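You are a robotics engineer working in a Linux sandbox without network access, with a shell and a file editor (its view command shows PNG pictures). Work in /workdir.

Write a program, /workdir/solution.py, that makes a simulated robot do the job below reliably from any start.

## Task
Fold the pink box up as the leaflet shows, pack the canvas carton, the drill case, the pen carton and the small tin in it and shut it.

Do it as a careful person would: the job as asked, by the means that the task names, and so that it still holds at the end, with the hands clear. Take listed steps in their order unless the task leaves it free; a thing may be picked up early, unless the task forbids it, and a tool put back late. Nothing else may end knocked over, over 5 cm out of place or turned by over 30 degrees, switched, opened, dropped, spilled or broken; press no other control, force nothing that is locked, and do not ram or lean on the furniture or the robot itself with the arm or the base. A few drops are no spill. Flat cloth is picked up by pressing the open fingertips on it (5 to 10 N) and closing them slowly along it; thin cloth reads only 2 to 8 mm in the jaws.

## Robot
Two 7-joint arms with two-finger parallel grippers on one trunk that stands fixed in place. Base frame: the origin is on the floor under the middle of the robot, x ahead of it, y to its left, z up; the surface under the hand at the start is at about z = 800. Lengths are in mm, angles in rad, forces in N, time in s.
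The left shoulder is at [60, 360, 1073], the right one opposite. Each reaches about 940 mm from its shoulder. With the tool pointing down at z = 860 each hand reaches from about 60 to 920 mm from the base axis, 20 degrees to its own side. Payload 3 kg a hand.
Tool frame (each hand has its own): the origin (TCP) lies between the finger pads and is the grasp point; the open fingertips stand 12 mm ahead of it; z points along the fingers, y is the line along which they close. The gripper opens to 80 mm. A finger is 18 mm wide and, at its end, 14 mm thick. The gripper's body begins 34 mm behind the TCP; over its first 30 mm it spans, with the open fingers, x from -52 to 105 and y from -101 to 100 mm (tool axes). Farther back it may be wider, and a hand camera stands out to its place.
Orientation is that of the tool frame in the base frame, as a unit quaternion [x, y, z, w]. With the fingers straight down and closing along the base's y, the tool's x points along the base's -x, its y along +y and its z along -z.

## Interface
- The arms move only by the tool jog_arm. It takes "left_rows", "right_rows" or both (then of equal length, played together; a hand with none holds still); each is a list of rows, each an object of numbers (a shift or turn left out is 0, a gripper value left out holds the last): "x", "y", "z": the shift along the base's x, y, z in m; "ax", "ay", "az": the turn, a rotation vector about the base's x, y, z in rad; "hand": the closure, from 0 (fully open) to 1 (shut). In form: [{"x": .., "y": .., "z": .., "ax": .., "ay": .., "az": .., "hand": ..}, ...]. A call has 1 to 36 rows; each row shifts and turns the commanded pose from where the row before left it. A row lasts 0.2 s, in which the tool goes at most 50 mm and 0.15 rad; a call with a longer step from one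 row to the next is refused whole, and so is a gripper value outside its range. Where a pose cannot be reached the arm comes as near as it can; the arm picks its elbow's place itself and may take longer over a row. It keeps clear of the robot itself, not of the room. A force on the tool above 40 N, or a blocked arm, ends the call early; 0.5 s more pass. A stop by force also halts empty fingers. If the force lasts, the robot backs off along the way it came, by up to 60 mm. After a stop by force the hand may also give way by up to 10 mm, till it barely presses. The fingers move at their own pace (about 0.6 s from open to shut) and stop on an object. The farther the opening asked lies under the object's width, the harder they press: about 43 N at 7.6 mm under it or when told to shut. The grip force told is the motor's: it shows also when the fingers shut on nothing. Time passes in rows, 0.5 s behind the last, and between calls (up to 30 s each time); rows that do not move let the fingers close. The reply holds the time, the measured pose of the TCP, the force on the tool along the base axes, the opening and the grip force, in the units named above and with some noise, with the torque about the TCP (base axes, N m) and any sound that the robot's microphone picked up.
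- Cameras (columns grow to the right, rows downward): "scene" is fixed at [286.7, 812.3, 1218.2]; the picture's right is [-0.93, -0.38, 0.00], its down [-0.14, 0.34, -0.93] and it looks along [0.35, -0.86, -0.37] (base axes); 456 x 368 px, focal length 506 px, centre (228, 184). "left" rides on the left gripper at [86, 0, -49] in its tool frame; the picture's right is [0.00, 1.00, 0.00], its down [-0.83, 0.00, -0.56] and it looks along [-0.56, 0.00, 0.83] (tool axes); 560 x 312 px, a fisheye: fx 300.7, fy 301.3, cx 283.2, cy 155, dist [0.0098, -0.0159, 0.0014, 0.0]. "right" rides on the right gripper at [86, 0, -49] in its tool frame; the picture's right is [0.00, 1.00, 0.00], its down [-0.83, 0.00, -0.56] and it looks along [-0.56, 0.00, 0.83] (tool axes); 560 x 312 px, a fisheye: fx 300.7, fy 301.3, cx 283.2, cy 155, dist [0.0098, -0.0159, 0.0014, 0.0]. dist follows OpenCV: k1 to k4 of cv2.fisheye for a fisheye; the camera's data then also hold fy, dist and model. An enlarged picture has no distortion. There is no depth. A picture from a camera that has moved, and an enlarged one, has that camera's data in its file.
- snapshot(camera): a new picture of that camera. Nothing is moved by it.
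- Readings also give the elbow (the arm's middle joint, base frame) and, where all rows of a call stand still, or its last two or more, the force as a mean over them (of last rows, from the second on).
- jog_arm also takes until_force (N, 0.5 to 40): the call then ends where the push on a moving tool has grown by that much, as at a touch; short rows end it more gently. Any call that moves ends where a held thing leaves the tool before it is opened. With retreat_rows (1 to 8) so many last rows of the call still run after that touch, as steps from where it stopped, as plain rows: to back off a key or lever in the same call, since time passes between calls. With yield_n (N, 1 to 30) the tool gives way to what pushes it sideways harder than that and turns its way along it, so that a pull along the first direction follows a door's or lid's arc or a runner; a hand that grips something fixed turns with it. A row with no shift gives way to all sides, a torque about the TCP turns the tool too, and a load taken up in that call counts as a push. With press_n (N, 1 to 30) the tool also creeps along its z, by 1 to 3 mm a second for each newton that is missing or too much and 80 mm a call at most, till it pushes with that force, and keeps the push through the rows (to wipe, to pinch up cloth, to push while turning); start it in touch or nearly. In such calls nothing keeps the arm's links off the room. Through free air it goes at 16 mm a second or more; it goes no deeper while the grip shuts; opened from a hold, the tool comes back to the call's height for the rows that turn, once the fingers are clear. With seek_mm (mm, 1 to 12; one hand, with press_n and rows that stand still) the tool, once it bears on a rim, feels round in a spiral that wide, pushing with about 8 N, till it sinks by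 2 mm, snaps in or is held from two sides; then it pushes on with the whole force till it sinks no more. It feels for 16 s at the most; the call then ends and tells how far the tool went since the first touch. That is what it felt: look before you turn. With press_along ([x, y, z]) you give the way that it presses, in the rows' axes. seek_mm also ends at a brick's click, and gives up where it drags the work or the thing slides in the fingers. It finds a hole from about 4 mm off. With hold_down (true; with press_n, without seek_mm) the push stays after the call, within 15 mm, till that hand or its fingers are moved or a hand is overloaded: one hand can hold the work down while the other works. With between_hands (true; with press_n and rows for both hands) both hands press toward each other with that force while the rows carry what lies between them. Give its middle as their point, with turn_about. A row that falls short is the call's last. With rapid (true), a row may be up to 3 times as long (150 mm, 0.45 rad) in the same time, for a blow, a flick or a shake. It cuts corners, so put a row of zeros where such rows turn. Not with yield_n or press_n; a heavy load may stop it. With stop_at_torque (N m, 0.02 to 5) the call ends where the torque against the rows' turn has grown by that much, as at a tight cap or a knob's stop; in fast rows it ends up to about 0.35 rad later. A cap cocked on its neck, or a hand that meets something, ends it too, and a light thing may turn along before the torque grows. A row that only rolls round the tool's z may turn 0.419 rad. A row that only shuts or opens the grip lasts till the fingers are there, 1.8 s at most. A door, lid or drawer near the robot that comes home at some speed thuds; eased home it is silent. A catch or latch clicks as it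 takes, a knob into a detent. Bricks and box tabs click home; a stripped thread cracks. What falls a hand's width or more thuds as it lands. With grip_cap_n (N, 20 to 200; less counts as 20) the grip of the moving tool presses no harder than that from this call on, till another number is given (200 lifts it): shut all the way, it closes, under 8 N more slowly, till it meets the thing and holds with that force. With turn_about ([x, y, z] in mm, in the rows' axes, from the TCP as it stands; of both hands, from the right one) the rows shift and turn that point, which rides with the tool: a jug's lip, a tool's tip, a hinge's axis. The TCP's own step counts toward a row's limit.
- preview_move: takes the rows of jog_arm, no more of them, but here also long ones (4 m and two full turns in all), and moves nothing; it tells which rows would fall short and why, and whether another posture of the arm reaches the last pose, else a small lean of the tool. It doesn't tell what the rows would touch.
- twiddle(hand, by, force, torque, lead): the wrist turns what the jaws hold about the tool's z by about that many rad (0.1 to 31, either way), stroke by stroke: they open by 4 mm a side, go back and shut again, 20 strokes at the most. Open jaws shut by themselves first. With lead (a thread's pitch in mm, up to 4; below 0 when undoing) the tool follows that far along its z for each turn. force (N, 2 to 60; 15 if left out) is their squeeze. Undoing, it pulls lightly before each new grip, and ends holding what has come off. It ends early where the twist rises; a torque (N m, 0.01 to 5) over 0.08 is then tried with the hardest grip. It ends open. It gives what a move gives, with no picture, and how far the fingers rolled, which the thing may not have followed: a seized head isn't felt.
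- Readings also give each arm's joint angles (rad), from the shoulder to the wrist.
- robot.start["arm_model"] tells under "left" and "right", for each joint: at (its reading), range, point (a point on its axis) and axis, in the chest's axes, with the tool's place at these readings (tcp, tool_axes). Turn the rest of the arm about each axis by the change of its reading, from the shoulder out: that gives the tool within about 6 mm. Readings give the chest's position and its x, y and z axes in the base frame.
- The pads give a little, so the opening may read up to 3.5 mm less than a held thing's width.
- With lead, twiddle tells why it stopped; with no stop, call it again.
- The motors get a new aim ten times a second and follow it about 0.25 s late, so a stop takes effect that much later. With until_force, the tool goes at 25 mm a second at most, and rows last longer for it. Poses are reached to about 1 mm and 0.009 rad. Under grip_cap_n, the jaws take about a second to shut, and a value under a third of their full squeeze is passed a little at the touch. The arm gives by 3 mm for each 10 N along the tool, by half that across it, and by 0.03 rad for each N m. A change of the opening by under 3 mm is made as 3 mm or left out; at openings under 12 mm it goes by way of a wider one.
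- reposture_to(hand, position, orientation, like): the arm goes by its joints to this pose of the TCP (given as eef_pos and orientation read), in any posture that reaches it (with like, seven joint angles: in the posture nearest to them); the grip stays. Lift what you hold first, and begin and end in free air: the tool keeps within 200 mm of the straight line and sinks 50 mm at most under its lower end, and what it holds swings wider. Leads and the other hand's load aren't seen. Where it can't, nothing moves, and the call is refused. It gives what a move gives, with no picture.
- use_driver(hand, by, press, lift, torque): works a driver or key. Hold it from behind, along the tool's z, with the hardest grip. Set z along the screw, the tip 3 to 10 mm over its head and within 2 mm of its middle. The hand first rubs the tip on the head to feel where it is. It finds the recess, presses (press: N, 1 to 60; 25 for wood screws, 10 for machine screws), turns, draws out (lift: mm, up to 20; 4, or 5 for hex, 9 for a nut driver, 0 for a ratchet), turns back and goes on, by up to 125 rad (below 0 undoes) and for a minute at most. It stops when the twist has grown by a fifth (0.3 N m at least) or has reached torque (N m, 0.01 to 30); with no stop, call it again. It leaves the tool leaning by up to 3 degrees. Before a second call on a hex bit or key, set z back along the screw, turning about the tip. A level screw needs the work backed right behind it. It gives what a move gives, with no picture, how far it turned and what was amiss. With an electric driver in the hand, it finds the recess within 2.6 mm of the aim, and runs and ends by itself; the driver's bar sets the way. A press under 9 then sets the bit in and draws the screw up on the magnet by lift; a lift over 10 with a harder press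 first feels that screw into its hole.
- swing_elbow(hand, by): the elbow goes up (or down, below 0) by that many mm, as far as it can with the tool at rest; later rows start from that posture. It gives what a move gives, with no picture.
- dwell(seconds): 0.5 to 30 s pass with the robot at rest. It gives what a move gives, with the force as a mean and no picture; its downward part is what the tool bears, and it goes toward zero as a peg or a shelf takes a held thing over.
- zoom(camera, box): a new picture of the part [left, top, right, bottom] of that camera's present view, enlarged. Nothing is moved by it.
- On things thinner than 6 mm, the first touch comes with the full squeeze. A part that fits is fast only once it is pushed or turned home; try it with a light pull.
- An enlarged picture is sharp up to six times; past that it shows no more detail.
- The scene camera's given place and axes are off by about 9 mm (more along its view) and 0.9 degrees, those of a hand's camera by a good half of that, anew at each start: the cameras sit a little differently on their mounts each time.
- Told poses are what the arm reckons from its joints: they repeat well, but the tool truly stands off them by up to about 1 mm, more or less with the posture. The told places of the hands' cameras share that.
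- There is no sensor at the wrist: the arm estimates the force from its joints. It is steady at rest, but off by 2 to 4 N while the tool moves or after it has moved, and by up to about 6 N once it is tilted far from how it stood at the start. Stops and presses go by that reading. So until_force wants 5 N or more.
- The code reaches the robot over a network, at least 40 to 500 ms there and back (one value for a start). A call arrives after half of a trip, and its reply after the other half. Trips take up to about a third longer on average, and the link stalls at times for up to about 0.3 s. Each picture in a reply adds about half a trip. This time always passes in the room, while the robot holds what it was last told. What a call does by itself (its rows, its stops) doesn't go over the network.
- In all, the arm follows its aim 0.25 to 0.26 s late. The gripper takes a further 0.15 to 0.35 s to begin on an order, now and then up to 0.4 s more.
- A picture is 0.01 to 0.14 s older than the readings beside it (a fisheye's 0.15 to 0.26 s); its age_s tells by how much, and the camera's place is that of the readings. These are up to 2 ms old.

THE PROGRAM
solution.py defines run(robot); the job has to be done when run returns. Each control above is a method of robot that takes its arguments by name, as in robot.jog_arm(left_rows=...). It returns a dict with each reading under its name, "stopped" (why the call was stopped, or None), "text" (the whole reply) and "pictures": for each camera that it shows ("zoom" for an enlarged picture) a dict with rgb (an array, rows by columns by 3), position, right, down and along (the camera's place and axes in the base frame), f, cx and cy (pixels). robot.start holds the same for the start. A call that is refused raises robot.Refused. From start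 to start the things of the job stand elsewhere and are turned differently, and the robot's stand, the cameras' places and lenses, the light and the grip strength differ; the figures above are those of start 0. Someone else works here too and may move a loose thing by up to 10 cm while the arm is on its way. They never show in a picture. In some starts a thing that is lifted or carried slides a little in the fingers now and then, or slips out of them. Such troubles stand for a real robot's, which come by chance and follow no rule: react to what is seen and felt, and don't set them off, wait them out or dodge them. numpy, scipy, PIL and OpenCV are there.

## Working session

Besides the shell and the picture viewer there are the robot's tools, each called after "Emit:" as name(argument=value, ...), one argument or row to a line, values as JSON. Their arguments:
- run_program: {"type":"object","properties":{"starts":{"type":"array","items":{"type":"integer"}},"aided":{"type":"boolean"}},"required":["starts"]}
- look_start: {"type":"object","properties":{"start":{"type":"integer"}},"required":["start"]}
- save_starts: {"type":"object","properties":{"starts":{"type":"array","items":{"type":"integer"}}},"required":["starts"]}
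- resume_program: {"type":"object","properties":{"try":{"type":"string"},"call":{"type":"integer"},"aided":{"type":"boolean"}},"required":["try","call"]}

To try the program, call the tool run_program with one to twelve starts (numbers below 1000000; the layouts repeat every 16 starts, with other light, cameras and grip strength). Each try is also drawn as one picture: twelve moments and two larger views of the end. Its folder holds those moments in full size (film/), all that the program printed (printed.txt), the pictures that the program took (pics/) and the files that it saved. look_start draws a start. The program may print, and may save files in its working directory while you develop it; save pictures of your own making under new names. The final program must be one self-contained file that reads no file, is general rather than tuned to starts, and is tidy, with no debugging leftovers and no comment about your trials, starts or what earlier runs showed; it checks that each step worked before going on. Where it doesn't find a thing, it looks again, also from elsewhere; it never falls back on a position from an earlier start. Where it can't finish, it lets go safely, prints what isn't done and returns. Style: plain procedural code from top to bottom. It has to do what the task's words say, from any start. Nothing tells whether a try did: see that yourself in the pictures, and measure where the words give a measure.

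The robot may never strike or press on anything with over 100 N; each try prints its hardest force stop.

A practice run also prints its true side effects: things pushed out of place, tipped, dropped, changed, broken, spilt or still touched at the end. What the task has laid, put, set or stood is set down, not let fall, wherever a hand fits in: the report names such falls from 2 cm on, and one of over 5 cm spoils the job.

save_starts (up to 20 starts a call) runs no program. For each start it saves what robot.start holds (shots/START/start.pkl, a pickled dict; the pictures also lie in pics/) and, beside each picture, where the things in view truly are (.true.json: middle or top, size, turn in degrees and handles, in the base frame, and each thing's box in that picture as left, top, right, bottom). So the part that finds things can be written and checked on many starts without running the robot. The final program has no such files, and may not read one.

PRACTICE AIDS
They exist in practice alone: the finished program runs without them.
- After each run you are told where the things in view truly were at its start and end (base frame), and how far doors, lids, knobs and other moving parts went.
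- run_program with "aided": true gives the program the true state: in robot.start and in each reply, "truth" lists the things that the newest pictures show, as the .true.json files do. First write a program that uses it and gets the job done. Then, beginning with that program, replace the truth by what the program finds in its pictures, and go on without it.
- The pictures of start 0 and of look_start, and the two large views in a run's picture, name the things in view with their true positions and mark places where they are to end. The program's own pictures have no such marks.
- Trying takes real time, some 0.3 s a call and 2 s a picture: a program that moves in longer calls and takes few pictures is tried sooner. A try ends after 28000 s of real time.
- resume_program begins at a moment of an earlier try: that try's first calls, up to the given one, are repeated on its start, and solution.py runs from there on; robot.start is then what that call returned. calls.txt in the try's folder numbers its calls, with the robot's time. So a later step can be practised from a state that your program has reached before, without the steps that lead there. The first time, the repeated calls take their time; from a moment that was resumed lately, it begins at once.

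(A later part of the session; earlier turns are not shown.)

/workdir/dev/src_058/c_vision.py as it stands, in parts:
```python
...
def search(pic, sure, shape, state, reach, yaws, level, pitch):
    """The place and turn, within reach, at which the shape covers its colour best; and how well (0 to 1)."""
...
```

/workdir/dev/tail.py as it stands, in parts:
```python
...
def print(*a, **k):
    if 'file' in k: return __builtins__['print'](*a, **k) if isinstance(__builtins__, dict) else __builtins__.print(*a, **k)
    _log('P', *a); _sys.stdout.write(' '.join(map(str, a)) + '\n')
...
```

Emit:
run_program(
  starts=[8,11,12,13,14,15],
  aided=true,
)

```text
start 8: the program ran to its end; ended at 713 s after 424 calls; force stops 0; side effects: none; picture: runs/059_start8/film.png
truly, at the start (base frame, mm): pink box middle [688.0, -333.0, 801.0], turned 147.0 degrees; canvas carton middle [631.0, 258.0, 810.0], turned 152.0 degrees; pink box inside top [687.0, -334.0, 803.0], turned 147.0 degrees; drill case middle [645.0, -43.0, 810.0], turned 134.0 degrees; pen carton middle [576.0, 110.0, 809.0], turned -86.0 degrees; small tin middle [651.0, 65.0, 809.0], turned -171.0 degrees; pink box right side middle [589.0, -268.0, 801.0], turned to 0.0 degrees (shut 90.0, open 0.0); pink box right back ear middle [527.0, -362.0, 801.0], turned to 0.0 degrees (shut 90.0, open 0.0); pink box right front ear middle [651.0, -174.0, 801.0], turned to -0.0 degrees (shut 90.0, open 0.0); leaflet middle [831.0, 106.0, 933.0], turned -85.0 degrees; pink box back wall middle [626.0, -428.0, 801.0], turned to -0.0 degrees (shut 90.0, open 0.0); pink box front wall middle [750.0, -238.0, 801.0], turned to -0.0 degrees (shut 90.0, open 0.0); pink box right lid wing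 middle [475.0, -462.0, 801.0], turned to 0.0 degrees (shut 90.0, open 0.0); pink box wall top middle [766.0, -213.0, 801.0], turned to -0.0 degrees (shut 90.0, open 0.0); pink box inner wall middle [782.0, -188.0, 801.0], turned to -0.0 degrees (shut 90.0, open 0.0); pink box lid middle [567.0, -518.0, 801.0], turned to -0.0 degrees (shut 90.0, open 0.0)
truly, at the end (base frame, mm): pink box middle [634.0, -266.0, 801.0], turned -180.0 degrees; canvas carton middle [624.0, -272.0, 813.0], turned -89.0 degrees; pen carton middle [567.0, -270.0, 812.0], turned -90.0 degrees; small tin middle [694.0, -316.0, 812.0], turned -114.0 degrees; pink box right back ear middle [572.0, -349.0, 828.0], turned to 89.5 degrees (shut 90.0, open 0.0); pink box back wall middle [634.0, -354.0, 828.0], turned to 87.6 degrees (shut 90.0, open 0.0); pink box right lid wing middle [547.0, -270.0, 835.0], turned to 90.8 degrees (shut 90.0, open 0.0); pink box right side middle [542.0, -266.0, 828.0], turned to 89.7 degrees (shut 90.0, open 0.0); pink box lid middle [634.0, -273.0, 855.0], turned to 91.8 degrees (shut 90.0, open 0.0); pink box left back ear middle [697.0, -349.0, 828.0], turned to 89.4 degrees (shut 90.0, open 0.0); pink box wall top middle [634.0, -182.0, 855.0], turned to 86.1 degrees (shut 90.0, open 0.0); pink box left lid wing middle [721.0, -269.0, 835.0], turned to 90.4 degrees (shut 90.0, open 0.0); pink box lid flap middle [634.0, -191.0, 834.0], turned to 87.8 degrees (shut 90.0, open 0.0); pink box left side middle [726.0, -266.0, 828.0], turned to 89.2 degrees (shut 90.0, open 0.0); pink box inner wall middle [634.0, -186.0, 829.0], turned to 93.1 degrees (shut 90.0, open 0.0)
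truly, parts that move: pink box right side turns from 90 (shut) to 0 (open) degrees: 0 at the start, 0 to 129.2 on the way, 89.7 at the end; pink box right back ear turns from 90 (shut) to 0 (open) degrees: 0 at the start, 0 to 172 on the way, 89.5 at the end; pink box right front ear turns from 90 (shut) to 0 (open) degrees: -0 at the start, -0 to 172 on the way, 89.6 at the end; pink box back wall turns from 90 (shut) to 0 (open) degrees: -0 at the start, -1.8 to 90.5 on the way, 87.6 at the end; pink box front wall turns from 90 (shut) to 0 (open) degrees: -0 at the start, -0.4 to 90.5 on the way, 89.5 at the end; pink box right lid wing turns from 90 (shut) to 0 (open) degrees: 0 at the start, 0 to 172 on the way, 90.8 at the end; pink box wall top turns from 90 (shut) to 0 (open) degrees: -0 at the start, -0 to 99 on the way, 86.1 at the end; pink box inner wall turns from 90 (shut) to 0 (open) degrees: -0 at the start, -0 to 110.6 on the way, 93.1 at the end
drill case [52.6 25.   0.1] True
small tin [ 59.2 -50.9   0. ] True
pen carton [-66.8  -5.    0.5] True
canvas carton [-9.6 -6.8  0.4] True
The box is folded, packed and shut.

start 11: the program ran to its end; ended at 729 s after 394 calls; force stops 0; side effects: none; picture: runs/059_start11/film.png
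truly, at the start (base frame, mm): pink box middle [735.0, -335.0, 801.0], turned 171.0 degrees; canvas carton middle [545.0, 248.0, 810.0], turned 107.0 degrees; pink box inside top [734.0, -337.0, 803.0], turned 171.0 degrees; drill case middle [601.0, -94.0, 810.0], turned -124.0 degrees; pen carton middle [607.0, 36.0, 809.0], turned -5.0 degrees; small tin middle [617.0, 119.0, 809.0], turned -156.0 degrees; pink box right side middle [618.0, -317.0, 801.0], turned to 0.0 degrees (shut 90.0, open 0.0); pink box right back ear middle [601.0, -429.0, 801.0], turned to 0.0 degrees (shut 90.0, open 0.0); pink box right front ear middle [635.0, -206.0, 801.0], turned to -0.0 degrees (shut 90.0, open 0.0); leaflet middle [788.0, 117.0, 933.0], turned -90.0 degrees; pink box back wall middle [717.0, -447.0, 801.0], turned to -0.0 degrees (shut 90.0, open 0.0); pink box right lid wing middle [594.0, -541.0, 801.0], turned to 0.0 degrees (shut 90.0, open 0.0); pink box front wall middle [752.0, -223.0, 801.0], turned to -0.0 degrees (shut 90.0, open 0.0); pink box wall top middle [756.0, -194.0, 801.0], turned to -0.0 degrees (shut 90.0, open 0.0); pink box inner wall middle [761.0, -165.0, 801.0], turned to -0.0 degrees (shut 90.0, open 0.0); pink box lid middle [701.0, -554.0, 801.0], turned to 0.0 degrees (shut 90.0, open 0.0)
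truly, at the end (base frame, mm): pink box middle [582.0, -305.0, 801.0], turned -180.0 degrees; canvas carton middle [571.0, -311.0, 813.0], turned 90.0 degrees; pink box inside top [582.0, -307.0, 803.0], turned -180.0 degrees; drill case middle [634.0, -282.0, 813.0], turned -90.0 degrees; pen carton middle [513.0, -308.0, 812.0], turned 90.0 degrees; small tin middle [641.0, -354.0, 812.0], turned -80.0 degrees; pink box right back ear middle [520.0, -389.0, 828.0], turned to 89.5 degrees (shut 90.0, open 0.0); pink box back wall middle [583.0, -393.0, 828.0], turned to 88.1 degrees (shut 90.0, open 0.0); pink box right lid wing middle [496.0, -309.0, 834.0], turned to 91.5 degrees (shut 90.0, open 0.0); pink box lid middle [582.0, -312.0, 855.0], turned to 91.7 degrees (shut 90.0, open 0.0); pink box right side middle [491.0, -306.0, 828.0], turned to 89.2 degrees (shut 90.0, open 0.0); pink box left back ear middle [645.0, -388.0, 828.0], turned to 90.1 degrees (shut 90.0, open 0.0); pink box left lid wing middle [669.0, -308.0, 834.0], turned to 91.4 degrees (shut 90.0, open 0.0); pink box wall top middle [582.0, -222.0, 855.0], turned to 86.1 degrees (shut 90.0, open 0.0); pink box right front ear middle [520.0, -222.0, 828.0], turned to 89.6 degrees (shut 90.0, open 0.0); pink box left side middle [674.0, -305.0, 828.0], turned to 89.2 degrees (shut 90.0, open 0.0)
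truly, parts that move: pink box right side turns from 90 (shut) to 0 (open) degrees: 0 at the start, 0 to 128.4 on the way, 89.2 at the end; pink box right back ear turns from 90 (shut) to 0 (open) degrees: 0 at the start, 0 to 172 on the way, 89.5 at the end; pink box right front ear turns from 90 (shut) to 0 (open) degrees: -0 at the start, -0 to 172 on the way, 89.6 at the end; pink box back wall turns from 90 (shut) to 0 (open) degrees: -0 at the start, -1.3 to 90.5 on the way, 88.1 at the end; pink box right lid wing turns from 90 (shut) to 0 (open) degrees: 0 at the start, 0 to 172 on the way, 91.5 at the end; pink box front wall turns from 90 (shut) to 0 (open) degrees: -0 at the start, -0.4 to 90.5 on the way, 89.5 at the end; pink box wall top turns from 90 (shut) to 0 (open) degrees: -0 at the start, -0.2 to 98.7 on the way, 86.1 at the end; pink box inner wall turns from 90 (shut) to 0 (open) degrees: -0 at the start, -0.1 to 110.6 on the way, 93.1 at the end
pen carton [-68.8  -1.7  -0.1] True
small tin [ 58.5 -48.3   0. ] True
drill case [52.2 24.3  0.3] True
canvas carton [-11.4  -5.3  -0.1] True
The box is folded, packed and shut.

start 12: the program ran to its end; ended at 733 s after 420 calls; force stops 0; side effects: none; picture: runs/059_start12/film.png
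truly, at the start (base frame, mm): pink box middle [722.0, -386.0, 801.0], turned 161.0 degrees; canvas carton middle [631.0, 98.0, 810.0], turned -94.0 degrees; pink box inside top [722.0, -388.0, 803.0], turned 161.0 degrees; drill case middle [602.0, -116.0, 810.0], turned 44.0 degrees; pen carton middle [546.0, 186.0, 809.0], turned 119.0 degrees; small tin middle [549.0, 16.0, 809.0], turned -154.0 degrees; pink box right back ear middle [574.0, -453.0, 801.0], turned to 0.0 degrees (shut 90.0, open 0.0); pink box right side middle [611.0, -347.0, 801.0], turned to 0.0 degrees (shut 90.0, open 0.0); pink box right lid wing middle [546.0, -563.0, 801.0], turned to 0.0 degrees (shut 90.0, open 0.0); pink box right front ear middle [648.0, -241.0, 801.0], turned to -0.0 degrees (shut 90.0, open 0.0); pink box back wall middle [685.0, -493.0, 801.0], turned to -0.0 degrees (shut 90.0, open 0.0); pink box lid middle [649.0, -595.0, 801.0], turned to 0.0 degrees (shut 90.0, open 0.0); pink box front wall middle [760.0, -279.0, 801.0], turned to -0.0 degrees (shut 90.0, open 0.0); pink box wall top middle [770.0, -251.0, 801.0], turned to -0.0 degrees (shut 90.0, open 0.0); pink box lid flap middle [615.0, -693.0, 801.0], turned to 0.0 degrees (shut 90.0, open 0.0); pink box inner wall middle [779.0, -223.0, 801.0], turned to -0.0 degrees (shut 90.0, open 0.0)
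truly, at the end (base frame, mm): pink box middle [586.0, -328.0, 801.0], turned 179.0 degrees; canvas carton middle [578.0, -336.0, 813.0], turned -91.0 degrees; pink box inside top [586.0, -330.0, 803.0], turned 179.0 degrees; drill case middle [637.0, -306.0, 813.0], turned 89.0 degrees; pen carton middle [520.0, -331.0, 812.0], turned -92.0 degrees; small tin middle [645.0, -381.0, 812.0], turned 19.0 degrees; pink box right back ear middle [522.0, -410.0, 828.0], turned to 89.5 degrees (shut 90.0, open 0.0); pink box back wall middle [584.0, -416.0, 828.0], turned to 87.8 degrees (shut 90.0, open 0.0); pink box right lid wing middle [500.0, -330.0, 834.0], turned to 92.7 degrees (shut 90.0, open 0.0); pink box lid middle [586.0, -335.0, 855.0], turned to 92.0 degrees (shut 90.0, open 0.0); pink box right side middle [495.0, -326.0, 828.0], turned to 89.9 degrees (shut 90.0, open 0.0); pink box left back ear middle [647.0, -413.0, 828.0], turned to 89.5 degrees (shut 90.0, open 0.0); pink box wall top middle [588.0, -245.0, 855.0], turned to 90.0 degrees (shut 90.0, open 0.0); pink box left lid wing middle [672.0, -334.0, 834.0], turned to 91.5 degrees (shut 90.0, open 0.0); pink box right front ear middle [526.0, -243.0, 828.0], turned to 89.6 degrees (shut 90.0, open 0.0); pink box lid flap middle [588.0, -253.0, 833.0], turned to 87.8 degrees (shut 90.0, open 0.0)
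truly, parts that move: pink box right back ear turns from 90 (shut) to 0 (open) degrees: 0 at the start, 0 to 172 on the way, 89.5 at the end; pink box right side turns from 90 (shut) to 0 (open) degrees: 0 at the start, 0 to 128.3 on the way, 89.9 at the end; pink box right lid wing turns from 90 (shut) to 0 (open) degrees: 0 at the start, 0 to 172 on the way, 92.7 at the end; pink box right front ear turns from 90 (shut) to 0 (open) degrees: -0 at the start, -0 to 171.1 on the way, 89.6 at the end; pink box back wall turns from 90 (shut) to 0 (open) degrees: -0 at the start, -2.2 to 90.5 on the way, 87.8 at the end; pink box lid turns from 90 (shut) to 0 (open) degrees: 0 at the start, -1.8 to 92 on the way, 92 at the end; pink box front wall turns from 90 (shut) to 0 (open) degrees: -0 at the start, -0.3 to 90.5 on the way, 89.5 at the end; pink box wall top turns from 90 (shut) to 0 (open) degrees: -0 at the start, -0.3 to 99.1 on the way, 90 at the end
drill case [50.  24.2  1. ] True
pack the small tin: stopped in row 16 (right hand): the held thing left the tool; the commanded pose is now the measured one
small tin [ 59.6 -50.4   0. ] True
pen carton [-66.3  -5.    0.1] True
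canvas carton [-8.5 -7.2  0.4] True
The box is folded, packed and shut.

start 13: the program ran to its end; ended at 805 s after 422 calls; force stops 0; side effects: none; picture: runs/059_start13/film.png
truly, at the start (base frame, mm): pink box middle [660.0, -290.0, 801.0], turned -174.0 degrees; canvas carton middle [636.0, 262.0, 810.0], turned 89.0 degrees; pink box inside top [660.0, -291.0, 803.0], turned -174.0 degrees; drill case middle [639.0, -19.0, 810.0], turned -80.0 degrees; pen carton middle [564.0, 200.0, 809.0], turned 103.0 degrees; small tin middle [653.0, 150.0, 809.0], turned 172.0 degrees; pink box right side middle [542.0, -302.0, 801.0], turned to 0.0 degrees (shut 90.0, open 0.0); pink box front wall middle [648.0, -177.0, 801.0], turned to -0.0 degrees (shut 90.0, open 0.0); pink box back wall middle [672.0, -402.0, 801.0], turned to -0.0 degrees (shut 90.0, open 0.0); pink box right front ear middle [531.0, -190.0, 801.0], turned to -0.0 degrees (shut 90.0, open 0.0); pink box right back ear middle [554.0, -414.0, 801.0], turned to 0.0 degrees (shut 90.0, open 0.0); pink box wall top middle [645.0, -147.0, 801.0], turned to -0.0 degrees (shut 90.0, open 0.0); pink box left side middle [777.0, -277.0, 801.0], turned to 0.0 degrees (shut 90.0, open 0.0); pink box inner wall middle [642.0, -118.0, 801.0], turned to -0.0 degrees (shut 90.0, open 0.0); pink box left front ear middle [765.0, -165.0, 801.0], turned to -0.0 degrees (shut 90.0, open 0.0); pink box left back ear middle [789.0, -389.0, 801.0], turned to 0.0 degrees (shut 90.0, open 0.0)
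truly, at the end (base frame, mm): canvas carton middle [625.0, -273.0, 813.0], turned -91.0 degrees; pink box back wall middle [633.0, -354.0, 828.0], turned to 87.6 degrees (shut 90.0, open 0.0); pink box right lid wing middle [549.0, -268.0, 834.0], turned to 91.6 degrees (shut 90.0, open 0.0); pink box right side middle [543.0, -265.0, 828.0], turned to 89.5 degrees (shut 90.0, open 0.0); pink box lid middle [635.0, -274.0, 855.0], turned to 92.2 degrees (shut 90.0, open 0.0); pink box wall top middle [637.0, -183.0, 855.0], turned to 89.4 degrees (shut 90.0, open 0.0); pink box left side middle [727.0, -268.0, 828.0], turned to 89.3 degrees (shut 90.0, open 0.0); pink box inner wall middle [637.0, -187.0, 828.0], turned to 89.8 degrees (shut 90.0, open 0.0)
truly, parts that move: pink box right side turns from 90 (shut) to 0 (open) degrees: 0 at the start, 0 to 129.5 on the way, 89.5 at the end; pink box front wall turns from 90 (shut) to 0 (open) degrees: -0 at the start, -0.3 to 90.5 on the way, 89.5 at the end; pink box back wall turns from 90 (shut) to 0 (open) degrees: -0 at the start, -1.4 to 90.5 on the way, 87.6 at the end; pink box right front ear turns from 90 (shut) to 0 (open) degrees: -0 at the start, -0 to 172 on the way, 89.6 at the end; pink box right back ear turns from 90 (shut) to 0 (open) degrees: 0 at the start, 0 to 172 on the way, 89.5 at the end; pink box wall top turns from 90 (shut) to 0 (open) degrees: -0 at the start, -0.2 to 98.7 on the way, 89.4 at the end; pink box left side turns from 90 (shut) to 0 (open) degrees: 0 at the start, 0 to 128.5 on the way, 89.3 at the end; pink box inner wall turns from 90 (shut) to 0 (open) degrees: -0 at the start, -0.1 to 112.6 on the way, 89.8 at the end
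drill case [50.  23.6  0.4] True
pen carton [-66.8  -4.1   0.4] True
small tin [ 59.  -49.4   0. ] True
canvas carton [-10.2  -5.8   0.1] True
The box is folded, packed and shut.

start 14: the program ran to its end; ended at 725 s after 430 calls; force stops 0; side effects: none; picture: runs/059_start14/film.png
truly, at the start (base frame, mm): pink box middle [692.0, -353.0, 801.0], turned 160.0 degrees; canvas carton middle [629.0, 250.0, 810.0], turned 89.0 degrees; pink box inside top [692.0, -355.0, 803.0], turned 160.0 degrees; drill case middle [542.0, 27.0, 810.0], turned -104.0 degrees; pen carton middle [657.0, -50.0, 809.0], turned -88.0 degrees; small tin middle [545.0, 156.0, 809.0], turned -130.0 degrees; leaflet middle [794.0, 136.0, 933.0], turned -91.0 degrees; pink box right back ear middle [543.0, -420.0, 801.0], turned to 0.0 degrees (shut 90.0, open 0.0); pink box right side middle [581.0, -314.0, 801.0], turned to 0.0 degrees (shut 90.0, open 0.0); pink box right lid wing middle [515.0, -529.0, 801.0], turned to 0.0 degrees (shut 90.0, open 0.0); pink box right front ear middle [619.0, -208.0, 801.0], turned to -0.0 degrees (shut 90.0, open 0.0); pink box back wall middle [654.0, -460.0, 801.0], turned to -0.0 degrees (shut 90.0, open 0.0); pink box lid middle [618.0, -562.0, 801.0], turned to 0.0 degrees (shut 90.0, open 0.0); pink box front wall middle [730.0, -247.0, 801.0], turned to -0.0 degrees (shut 90.0, open 0.0); pink box wall top middle [740.0, -219.0, 801.0], turned to -0.0 degrees (shut 90.0, open 0.0); pink box inner wall middle [750.0, -191.0, 801.0], turned to -0.0 degrees (shut 90.0, open 0.0)
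truly, at the end (base frame, mm): pink box middle [588.0, -276.0, 801.0], turned 178.0 degrees; canvas carton middle [579.0, -283.0, 813.0], turned -91.0 degrees; pink box right back ear middle [524.0, -358.0, 828.0], turned to 89.5 degrees (shut 90.0, open 0.0); pink box back wall middle [586.0, -364.0, 828.0], turned to 87.6 degrees (shut 90.0, open 0.0); pink box right lid wing middle [501.0, -277.0, 835.0], turned to 90.7 degrees (shut 90.0, open 0.0); pink box lid middle [588.0, -284.0, 855.0], turned to 91.9 degrees (shut 90.0, open 0.0); pink box right side middle [497.0, -274.0, 828.0], turned to 89.8 degrees (shut 90.0, open 0.0); pink box left back ear middle [648.0, -362.0, 828.0], turned to 89.5 degrees (shut 90.0, open 0.0); pink box left lid wing middle [675.0, -283.0, 835.0], turned to 90.4 degrees (shut 90.0, open 0.0); pink box left side middle [680.0, -279.0, 828.0], turned to 89.2 degrees (shut 90.0, open 0.0); pink box wall top middle [591.0, -193.0, 855.0], turned to 89.5 degrees (shut 90.0, open 0.0); pink box lid flap middle [591.0, -201.0, 834.0], turned to 87.7 degrees (shut 90.0, open 0.0); pink box inner wall middle [591.0, -197.0, 828.0], turned to 89.7 degrees (shut 90.0, open 0.0); pink box front wall middle [591.0, -190.0, 828.0], turned to 89.5 degrees (shut 90.0, open 0.0)
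truly, parts that move: pink box right back ear turns from 90 (shut) to 0 (open) degrees: 0 at the start, 0 to 171.5 on the way, 89.5 at the end; pink box right side turns from 90 (shut) to 0 (open) degrees: 0 at the start, 0 to 129.3 on the way, 89.8 at the end; pink box right lid wing turns from 90 (shut) to 0 (open) degrees: 0 at the start, 0 to 172 on the way, 90.7 at the end; pink box right front ear turns from 90 (shut) to 0 (open) degrees: -0 at the start, -0 to 171.9 on the way, 89.6 at the end; pink box back wall turns from 90 (shut) to 0 (open) degrees: -0 at the start, -2.2 to 90.5 on the way, 87.6 at the end; pink box lid turns from 90 (shut) to 0 (open) degrees: 0 at the start, -2.4 to 91.9 on the way, 91.9 at the end; pink box front wall turns from 90 (shut) to 0 (open) degrees: -0 at the start, -0.3 to 90.5 on the way, 89.5 at the end; pink box wall top turns from 90 (shut) to 0 (open) degrees: -0 at the start, -0.1 to 98.8 on the way, 89.5 at the end
drill case [50.5 23.9  0.6] True
small tin [ 58.1 -52.1   0. ] True
pen carton [-66.6  -5.8  -0.2] True
canvas carton [-8.6 -7.   0.4] True
The box is folded, packed and shut.

start 15: the program ran to its end; ended at 855 s after 464 calls; force stops 0; side effects: none; picture: runs/059_start15/film.png
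truly, at the start (base frame, mm): pink box middle [713.0, -335.0, 801.0], turned 151.0 degrees; canvas carton middle [634.0, 257.0, 810.0], turned 97.0 degrees; pink box inside top [712.0, -337.0, 803.0], turned 151.0 degrees; drill case middle [595.0, -97.0, 810.0], turned 164.0 degrees; pen carton middle [540.0, 200.0, 809.0], turned -75.0 degrees; small tin middle [581.0, 63.0, 809.0], turned 61.0 degrees; leaflet middle [794.0, 140.0, 933.0], turned -90.0 degrees; pink box right side middle [610.0, -277.0, 801.0], turned to 0.0 degrees (shut 90.0, open 0.0); pink box right front ear middle [665.0, -179.0, 801.0], turned to -0.0 degrees (shut 90.0, open 0.0); pink box right back ear middle [555.0, -375.0, 801.0], turned to 0.0 degrees (shut 90.0, open 0.0); pink box front wall middle [768.0, -236.0, 801.0], turned to -0.0 degrees (shut 90.0, open 0.0); pink box back wall middle [657.0, -434.0, 801.0], turned to -0.0 degrees (shut 90.0, open 0.0); pink box wall top middle [783.0, -210.0, 801.0], turned to -0.0 degrees (shut 90.0, open 0.0); pink box right lid wing middle [509.0, -478.0, 801.0], turned to 0.0 degrees (shut 90.0, open 0.0); pink box inner wall middle [797.0, -185.0, 801.0], turned to -0.0 degrees (shut 90.0, open 0.0); pink box lid middle [605.0, -528.0, 801.0], turned to 0.0 degrees (shut 90.0, open 0.0)
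truly, at the end (base frame, mm): pink box middle [587.0, -276.0, 801.0], turned 178.0 degrees; canvas carton middle [578.0, -283.0, 813.0], turned -93.0 degrees; pink box inside top [587.0, -278.0, 803.0], turned 178.0 degrees; drill case middle [642.0, -260.0, 813.0], turned -92.0 degrees; pen carton middle [519.0, -279.0, 812.0], turned -92.0 degrees; small tin middle [643.0, -332.0, 812.0], turned 114.0 degrees; pink box right lid wing middle [491.0, -494.0, 830.0], turned to 92.4 degrees (shut 90.0, open 0.0); pink box lid flap middle [574.0, -582.0, 839.0], turned to 73.9 degrees (shut 90.0, open 0.0); pink box right back ear middle [521.0, -357.0, 828.0], turned to 88.8 degrees (shut 90.0, open 0.0); pink box lid middle [577.0, -497.0, 810.0], turned to 5.6 degrees (shut 90.0, open 0.0); pink box left lid wing middle [664.0, -502.0, 830.0], turned to 92.2 degrees (shut 90.0, open 0.0); pink box back wall middle [582.0, -389.0, 801.0], turned to -0.0 degrees (shut 90.0, open 0.0); pink box left back ear middle [646.0, -369.0, 828.0], turned to 76.1 degrees (shut 90.0, open 0.0); pink box right side middle [495.0, -272.0, 828.0], turned to 89.6 degrees (shut 90.0, open 0.0); pink box left side middle [679.0, -280.0, 828.0], turned to 89.2 degrees (shut 90.0, open 0.0); pink box wall top middle [591.0, -193.0, 855.0], turned to 89.2 degrees (shut 90.0, open 0.0)
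truly, parts that move: pink box right side turns from 90 (shut) to 0 (open) degrees: 0 at the start, 0 to 128.6 on the way, 89.6 at the end; pink box right front ear turns from 90 (shut) to 0 (open) degrees: -0 at the start, -0 to 171.8 on the way, 89.6 at the end; pink box right back ear turns from 90 (shut) to 0 (open) degrees: 0 at the start, 0 to 171.9 on the way, 88.8 at the end; pink box front wall turns from 90 (shut) to 0 (open) degrees: -0 at the start, -0.4 to 90.5 on the way, 89.5 at the end; pink box back wall turns from 90 (shut) to 0 (open) degrees: -0 at the start, -1.8 to 1.3 on the way, -0 at the end; pink box wall top turns from 90 (shut) to 0 (open) degrees: -0 at the start, -0.2 to 98.1 on the way, 89.2 at the end; pink box right lid wing turns from 90 (shut) to 0 (open) degrees: 0 at the start, 0 to 172 on the way, 92.4 at the end; pink box inner wall turns from 90 (shut) to 0 (open) degrees: -0 at the start, -0.1 to 109 on the way, 90 at the end
drill case [53.4 22.1  0.2] True
small tin [ 58.3 -51.9   0. ] True
pen carton [-67.1  -4.2   0.5] True
canvas carton [-8.4 -5.1 -0.6] True
shut the lid: the jaws have missed the flap
shut the lid: the jaws have missed the flap
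Stopped: could not shut the lid.  Not done: shut the lid.
```

```bash
cd /workdir && dev/sm.sh 059
```

```text
--- /workdir/runs/059_start11 0:0 1:16 2:67 3:76 4:100 5:137 6:195 7:228 8:249 9:275 10:359 end:394 
S table 800.2 edge 477 leaflet [695.4 -96. ] lane -309 [ -3.9   2.8 -11.5  -1.   -0.1   0.4]
@ 151 r box 513.2,-307.7,60.0 cov 0.78 err -0.8,0.3,0.0 rw=52(65)
@ 195 r box 514.5,-307.8,60.0 cov 1.00 err -1.5,0.2,0.0 FW=90(90) iw=90(93) lw=90(89) rw=95(89)
@ 275 r box 577.6,-304.2,0.3 cov 0.89 err -1.4,0.8,0.3 rwg=100(92)
@ 277 r box 577.1,-304.6,0.3 cov 0.95 err -1.9,0.4,0.3 wt=90(86) rwg=100(92)
@ 364 r box 578.9,-304.1,0.2 cov 0.94 err -1.1,0.9,0.2 wt=90(86) rwg=100(92)
@ 393 r box 579.9,-304.2,0.6 cov 0.92 err -2.1,0.8,0.6 wt=90(86) BW=90(88) lid=89(92) flap=90 rwg=100(92)
P The box is folded, packed and shut.
--- /workdir/runs/059_start12 0:0 1:17 2:68 3:76 4:100 5:137 6:196 7:229 8:250 9:276 10:385 end:420 
S table 799.8 edge 480 leaflet [ 702.6 -178. ] lane -330 [  2.5  -0.3 -10.8  -0.3   0.1  -0.4]
i 280 r small tin 551,15,-0 s 0.57 err 2.0,-0.5,-26 z 809.0 tilt 0
i 302 r small tin 551,15,-0 s 0.58 err 2.0,-0.8,-26 z 809.0 tilt 0
! 309 carry<put_in_tray  r [-20.1 198.6  50.4] F [ 1.5 -0.2 -0.6] w 22.6 stopped in row 16 (right hand): the held thing left the tool; 
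P pack the small tin: stopped in row 16 (right hand): the held thing left the tool; 
i 313 r small tin - truth [566.0, -127.0, 809.0]
i 315 r small tin - truth [566.0, -127.0, 809.0]
i 317 r small tin - truth [566.0, -127.0, 809.0]
P The box is folded, packed and shut.
--- /workdir/runs/059_start13 0:0 1:16 2:60 3:69 4:93 5:130 6:189 7:222 8:243 9:269 10:387 end:422 
S table 799.7 edge 528 leaflet [756. -78.] lane -270 [-1.7  1.4 -1.8 -0.3  0.4  0.4]
@ 144 r box 565.8,-268.5,59.5 cov 0.80 err -0.2,0.5,-0.5 rw=53(65)
@ 269 r box 631.2,-266.9,-0.8 cov 0.88 err -0.8,0.1,0.2 rwg=100(92)
@ 271 r box 630.9,-266.9,-0.9 cov 0.94 err -1.1,0.1,0.1 rwg=100(92)
@ 392 r box 633.4,-266.4,-1.2 cov 0.94 err -0.6,0.6,-0.2 rwg=100(92)
@ 421 r box 633.9,-266.4,-1.0 cov 0.90 err -1.1,-0.4,-0.0 BW=88(88) lid=92(92) flap=90 rwg=100(92)
P The box is folded, packed and shut.
--- /workdir/runs/059_start14 0:0 1:16 2:67 3:75 4:99 5:136 6:196 7:229 8:250 9:276 10:395 end:430 
S table 799.4 edge 480 leaflet [705.3 -74. ] lane -278 [ 0.1 -3.4 -2.9  0.2  0.1 -0.5]
@ 151 r box 516.5,-276.5,59.5 cov 0.79 err -0.5,0.5,-0.5 rw=52(65)
@ 276 r box 583.0,-274.7,-0.5 cov 0.84 err 0.0,0.3,-0.5 rwg=100(91)
@ 278 r box 582.7,-274.7,-0.5 cov 0.92 err -0.3,0.3,-0.5 rwg=100(91)
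@ 400 r box 586.2,-275.0,-1.2 cov 0.90 err 0.2,0.0,-0.2 rwg=100(91)
@ 429 r box 587.5,-276.8,-1.9 cov 0.88 err -0.5,-0.8,0.1 BW=90(88) lid=90(92) flap=90(88) rwg=100(91)
P The box is folded, packed and shut.
--- /workdir/runs/059_start15 0:0 1:16 2:74 3:82 4:106 5:143 6:203 7:236 8:257 9:283 10:395 end:464 
S table 799.7 edge 480 leaflet [704.4 -70. ] lane -298 [  3.2   2.4 -10.2   0.2   0.3   0.6]
@ 126 l box 491.1,-299.9,90.5 cov 0.81 err 1.1,3.1,-0.5 lw=56(54) lfe=90(88)
! 174 raise_front<roll_front  l [74.2 35.3 64.1] F [-0.8  0.2  3. ] w 67.0 stopped in row 1 (left hand): the held thing left the tool; 
@ 205 r box 518.9,-295.4,60.1 cov 0.93 err 0.9,0.6,0.1 lbe=90(76)
@ 214 r box 678.7,-298.1,-89.3 cov 0.89 err 0.7,-0.1,-0.3 lbe=90(76)
@ 225 r box 680.3,-298.4,-89.8 cov 0.91 err 1.3,0.6,0.2 lwg=63(62) lbe=90(76)
@ 236 r box 682.5,-297.5,-89.0 cov 0.95 err 1.5,0.5,0.0 lbe=90(76) rwg=62(62)
@ 238 r box 682.6,-297.4,-89.0 cov 0.88 err 1.6,0.6,-0.0 lbe=90(76)
@ 246 r box 577.5,-298.0,-24.8 cov 0.96 err 1.5,1.0,0.2 lbe=90(76)
@ 257 r box 576.7,-295.4,-24.7 cov 0.94 err 0.7,0.6,0.3 flap=63(62) lbe=90(76)
@ 259 r box 577.4,-295.6,-24.7 cov 0.92 err 1.4,0.4,0.3 lbe=90(76)
@ 267 r box 582.0,-300.2,-0.3 cov 0.88 err 1.0,0.8,-0.3 lbe=90(76)
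@ 275 r box 581.2,-298.5,-2.9 cov 0.86 err 1.2,0.5,0.1 lwg=92(92) lbe=90(76)
@ 283 r box 584.2,-296.3,-1.1 cov 0.87 err 1.2,0.7,-0.1 lbe=90(76) rwg=100(93)
@ 285 r box 583.6,-296.0,-1.1 cov 0.94 err 0.6,1.0,-0.1 lbe=90(76) rwg=100(93)
@ 307 r box 584.8,-296.1,-1.2 cov 0.91 err 0.8,0.9,-0.2 lbe=90(76)
@ 329 r box 584.6,-296.0,-1.2 cov 0.90 err 0.6,1.0,-0.2 lbe=90(76)
@ 351 r box 584.9,-296.1,-1.2 cov 0.93 err 0.9,0.9,-0.2 lbe=90(76)
@ 395 r box 584.8,-296.3,-1.2 cov 0.87 err 0.8,0.7,-0.2 lbe=90(76)
@ 400 r box 584.7,-296.2,-1.2 cov 0.92 err 0.7,0.8,-0.2 lbe=90(76) rwg=100(92)
@ 412 r box 584.0,-307.9,-1.2 cov 0.66 err -0.0,5.1,-0.2 BW=23 flap=61(50) lbe=90(76)
@ 429 r box 583.4,-306.0,-2.4 cov 0.83 err 0.4,1.0,-0.4 BW=2(0) lid=29(31) flap=65(69) lbe=90(76) rwg=100(92)
P shut the lid: the jaws have missed the flap
@ 443 r box 584.2,-300.3,-2.3 cov 0.91 err 0.2,0.7,-0.3 BW=0(-0) lid=23(23) flap=69(69) lbe=90(76) rwg=100(92)
P shut the lid: the jaws have missed the flap
@ 458 r box 589.2,-275.0,-3.0 cov 0.92 err 2.2,1.0,-1.0 BW=-2(-0) lid=10(6) flap=72(74) lbe=90(76) rwg=100(92)
P Stopped: could not shut the lid.  Not done: shut the lid.
--- /workdir/runs/059_start8 0:0 1:16 2:81 3:90 4:114 5:151 6:209 7:242 8:263 9:289 10:390 end:424 
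S table 799.3 edge 529 leaflet [ 743.1 -112. ] lane -270 [-0.3  6.6  0.8 -0.2  0.4 -0. ]
@ 140 l box 532.5,-273.6,92.6 cov 0.96 err -2.5,-2.6,0.6 lw=54(54) lbe=88(88)
@ 165 r box 563.8,-268.2,60.3 cov 0.79 err -1.2,-0.2,0.3 rw=52(65)
@ 289 r box 629.3,-265.7,0.5 cov 0.91 err -1.7,-0.7,0.5 rwg=100(91)
@ 291 r box 630.7,-265.7,0.4 cov 0.95 err -0.3,-0.7,0.4 rwg=100(91)
@ 394 r box 631.6,-265.8,0.2 cov 0.93 err -1.4,-0.8,0.2 rwg=100(91)
@ 423 r box 631.6,-266.6,0.1 cov 0.93 err -2.4,-0.6,0.1 wt=90(86) BW=89(88) lid=89(92) flap=90(88) rwg=100(91)
P The box is folded, packed and shut.
```

```bash
cd /workdir && sed -n '/== 4/,/== 6/p' runs/059_start15/log.txt | grep -E "^@|push_ear|^P" | sed -E 's/ J \[[^]]*\]//g' | cut -c1-170 | head -50; echo; for d in runs/05[059]_start*; do echo $d $(grep -oE " (lbe|rbe)=[0-9]+\([0-9]+\)" $d/log.txt | sort | uniq -c | sort -rn | awk '{print $2}' | head -5 | tr '\n' ' '); done
```

```text
# 108 hold_wall<push_ear  l [110.4  -9.3  44.1] F [1.5 0.1 1.9] w 49.9
# 109 hold_wall<push_ear  l [110.6  -9.3  43.7] F [ 1.2 -0.4  1.6] w 2.9
# 111 push_ear<fold_ears  r [-138.8  126.6   41.5] F [-1.3  3.6  0.5] w 0.0
# 112 push_ear<fold_ears  r [-91.9  43.2  42. ] F [-1.   4.  -0.9] w 0.0
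# 113 push_ear<fold_ears  r [-78.3 118.1 130. ] F [-0.9  1.7 -1.2] w 0.0
@ 115 r box 489.1,-302.9,91.5 cov 0.89 err 2.1,-1.9,-0.5 rw=55(53) rfe=90(89)
# 117 hold_wall<push_ear  r [-110.1    0.1   43.1] F [-3.2  0.8  1.3] w 49.9
# 118 hold_wall<push_ear  r [-109.7   -0.2   43.5] F [-4.2  3.2  1.2] w 2.9
# 119 release_wall<push_ear  l [111.9  -8.3  43.7] F [ 1.7 -0.7  2. ] w 39.8
# 120 release_wall<push_ear  l [128.3  -8.3 130.8] F [ 1.  -0.5  0.5] w 39.8
# 122 push_ear<fold_ears  l [137.7 125.4  41.6] F [ 1.3 -0.1  1. ] w 0.0
# 123 push_ear<fold_ears  l [89.6 42.2 41.6] F [ 0.  -0.5  1.9] w 0.0
# 124 push_ear<fold_ears  l [ 76.1 116.8 128.7] F [0.7 0.5 1.2] w 0.0
@ 126 l box 491.1,-299.9,90.5 cov 0.81 err 1.1,3.1,-0.5 lw=56(54) lfe=90(88)
# 128 push_ear<fold_ears  l [ 137.6 -125.4   43.1] F [ 0.3 -0.8  2.2] w 0.0
# 129 push_ear<fold_ears  l [ 90.1 -41.3  42. ] F [ 2.6 -1.5  1.9] w 0.0
# 130 push_ear<fold_ears  l [  76.5 -115.8  130.4] F [ 1.4 -0.6  1.1] w 0.0
@ 132 l box 486.2,-302.2,92.2 cov 0.93 err 1.2,-0.2,0.2 lw=55(55) lbe=77(76)
# 134 hold_wall<push_ear  l [110.1  10.5  43.3] F [ 1.6 -0.9  1. ] w 49.9
# 135 hold_wall<push_ear  l [110.   10.6  43.4] F [ 1.8 -1.4  1.2] w 2.9
# 136 release_wall<push_ear  r [-110.5   -1.7   43.1] F [-1.1  3.7 -0.8] w 39.8
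# 137 release_wall<push_ear  r [-127.1   -1.6  129.8] F [-0.8  2.2 -0.4] w 39.8
# 139 push_ear<fold_ears  r [-138.2 -125.9   41.8] F [-1.2  1.1  0.7] w 0.0
# 140 push_ear<fold_ears  r [-89.7 -42.   41.8] F [1.6 3.5 0.7] w 0.0
# 141 push_ear<fold_ears  r [ -76.5 -116.4  129.6] F [-1.4  1.5 -2. ] w 0.0
@ 143 r box 485.5,-300.6,91.8 cov 1.00 err 1.5,1.4,-0.2 rw=53(54) rbe=89(89)
@ 150 r box 485.1,-301.0,91.8 cov 0.98 err 1.1,1.0,-0.2
@ 158 r box 517.1,-296.9,59.7 cov 0.91 err 2.1,2.1,-0.3
@ 203 r box 519.0,-295.4,60.1 cov 0.98 err 1.0,0.6,0.1 FW=90(90) iw=90(90) lw=90(89) rw=95(90)

runs/050_start1 rbe=92(89) lbe=91(89)
runs/050_start4 rbe=91(88) lbe=90(89) lbe=67(80)
runs/050_start5 rbe=91(88) lbe=89(88)
runs/050_start9 lbe=90(85) lbe=89(85) rbe=89(89) lbe=88(85) lbe=83(86)
runs/055_start0 rbe=90(90) lbe=88(89)
runs/055_start2 rbe=94(90) lbe=91(89)
runs/055_start3 rbe=91(89) lbe=93(89)
runs/055_start6 rbe=91(89) lbe=90(89)
runs/055_start7 rbe=98(90) rbe=97(90) lbe=93(90)
runs/055_start8 rbe=91(89) lbe=87(88)
runs/059_start11 rbe=94(90) lbe=89(89)
runs/059_start12 rbe=93(90) lbe=88(88)
runs/059_start13 rbe=93(90) lbe=90(89)
runs/059_start14 rbe=92(89) lbe=92(89)
runs/059_start15 lbe=90(76) rbe=89(89) lbe=77(76)
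runs/059_start8 rbe=90(89) lbe=88(88)
```

```bash
cd /workdir && cat > /tmp/a.py <<'E'
import glob,re
for f in sorted(glob.glob('/workdir/runs/05[059]_start*/log.txt')):
    L=open(f).read(); L=L[L.index('== 4'):L.index('== 5')].split('\n')
    prev=None; out=[]
    for i,l in enumerate(L):
        if l.startswith('@'):
            m=re.search(r'err (\S+) .*?([lr])w=\d+\((\d+)\).*?([lr][fb]e)=(\d+)\((\d+)\)',l)
            b=re.search(r'box (\S+)',l).group(1)
            pe=[x for x in L[:i] if 'push_ear<fold' in x][-2]
            if m and m.group(4)[0]=='l': out.append(f"{m.group(4)} {m.group(6)} w{m.group(3)} preverr {prev} {re.search(r' [lr] (.*) w ',pe).group(1)}")
            prev=re.search(r'err (\S+)',l).group(1) if 'err' in l else None
    print(f.split('/')[-2],' | '.join(out))
E
python /tmp/a.py
```

```text
050_start1 lfe 89 w56 preverr 1.4,0.2,0.3 [88.4 41.2 41.5] F [-1.8  0.4  3.3] | lbe 89 w53 preverr 0.5,1.5,-0.1 [ 87.9 -42.3  41.2] F [-0.4 -1.3  2.9]
050_start4 lfe 87 w55 preverr 2.5,-1.1,0.3 [88.9 42.6 41.2] F [ 1.1 -2.  -0.9] | lbe 80 w62 preverr 1.7,0.8,-0.5 [ 88.2 -41.5  40.8] F [ 0.7 -1.1 -1.1] | lbe 89 w50 preverr -0.3,0.6,-0.2 [ 89.2 -41.   40.3] F [ 0.6 -2.1 -2.4]
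050_start5 lfe 87 w54 preverr 0.6,-1.1,0.2 [88.5 42.2 43.4] F [-2.3  0.2 -0.4] | lbe 88 w55 preverr 2.2,-0.9,0.1 [ 87.9 -40.6  42.3] F [ 0.8 -0.5 -0.7]
050_start9 lfe 88 w54 preverr 1.1,-0.9,0.1 [88.9 42.1 41.6] F [-2.2 -1.6  0.3] | lbe 86 w56 preverr -0.8,0.5,-0.3 [ 88.3 -40.2  40.6] F [-0.1 -1.6  0.9]
055_start0 lfe 89 w54 preverr 2.4,-0.8,-0.3 [90.8 41.9 41.7] F [-0.4 -2.   0.1] | lbe 89 w54 preverr 1.2,1.6,0.0 [ 90.4 -40.5  40.8] F [ 2.7 -1.9  1.3]
055_start2 lfe 90 w53 preverr 0.9,-0.9,0.1 [90.  40.9 42.6] F [-1.3  0.2 -1.2] | lbe 89 w55 preverr -0.1,0.3,-0.2 [ 90.4 -41.6  42.6] F [ 0.7  0.2 -0.5]
055_start3 lfe 89 w54 preverr 2.0,-1.6,-0.0 [90.5 41.4 42.4] F [ 1.5 -3.  -2.6] | lbe 89 w54 preverr 0.5,1.2,-0.0 [ 89.7 -41.8  42.9] F [ 2.3 -5.2 -3.3]
055_start6 lfe 89 w54 preverr -1.1,-0.5,-0.0 [89.9 42.8 41.8] F [-1.2 -0.7  1.2] | lbe 89 w52 preverr 0.5,1.1,-0.6 [ 90.9 -42.2  43.1] F [-0.2 -0.1  1.7]
055_start7 lfe 90 w52 preverr 1.1,-0.8,-0.1 [90.6 41.4 42. ] F [ 1.2 -0.9 -1.6] | lbe 90 w54 preverr 0.6,-0.3,0.4 [ 90.4 -42.4  41.9] F [ 1.1 -1.8 -0.6]
055_start8 lfe 89 w53 preverr -0.3,-1.5,0.6 [89.4 41.7 42.3] F [-0.7  0.8  2.9] | lbe 88 w56 preverr 1.8,-1.1,-0.2 [ 90.4 -41.7  40.5] F [ 1.4 -1.8  2.7]
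059_start11 lfe 89 w53 preverr -1.1,0.2,0.2 [91.3 41.5 42.3] F [ 0.2 -0.8  0.6] | lbe 89 w54 preverr 0.1,1.1,-0.6 [ 91.3 -40.9  41.3] F [ 3.4 -0.1  1.5]
059_start12 lfe 88 w54 preverr 0.4,-0.8,0.3 [89.9 43.3 42.7] F [-1.2 -2.2 -0.8] | lbe 88 w53 preverr 0.7,0.6,-0.6 [ 90.2 -39.8  42.3] F [ 0.8 -2.5 -1.1]
059_start13 lfe 90 w53 preverr 1.1,-0.9,0.4 [90.9 41.6 42.6] F [1.1 0.3 1.4] | lbe 89 w55 preverr -0.6,1.0,-0.3 [ 91.1 -41.9  42.4] F [ 1.1  0.2 -1. ]
059_start14 lfe 89 w53 preverr 1.5,-1.0,0.1 [91.1 41.8 42.9] F [-0.6 -0.4 -1.3] | lbe 89 w52 preverr 0.0,-0.1,-0.6 [ 91.3 -42.   41.9] F [0.5 0.1 0.6]
059_start15 lfe 88 w54 preverr 2.1,-1.9,-0.5 [89.6 42.2 41.6] F [ 0.  -0.5  1.9] | lbe 76 w55 preverr 1.1,3.1,-0.5 [ 90.1 -41.3  42. ] F [ 2.6 -1.5  1.9]
059_start8 lfe 89 w53 preverr -0.6,-2.1,0.8 [90.5 41.7 42.7] F [ 0.  -0.8  2.6] | lbe 88 w54 preverr 0.6,0.4,0.1 [ 90.  -41.4  42.4] F [ 0.6 -1.2  1.9]
```

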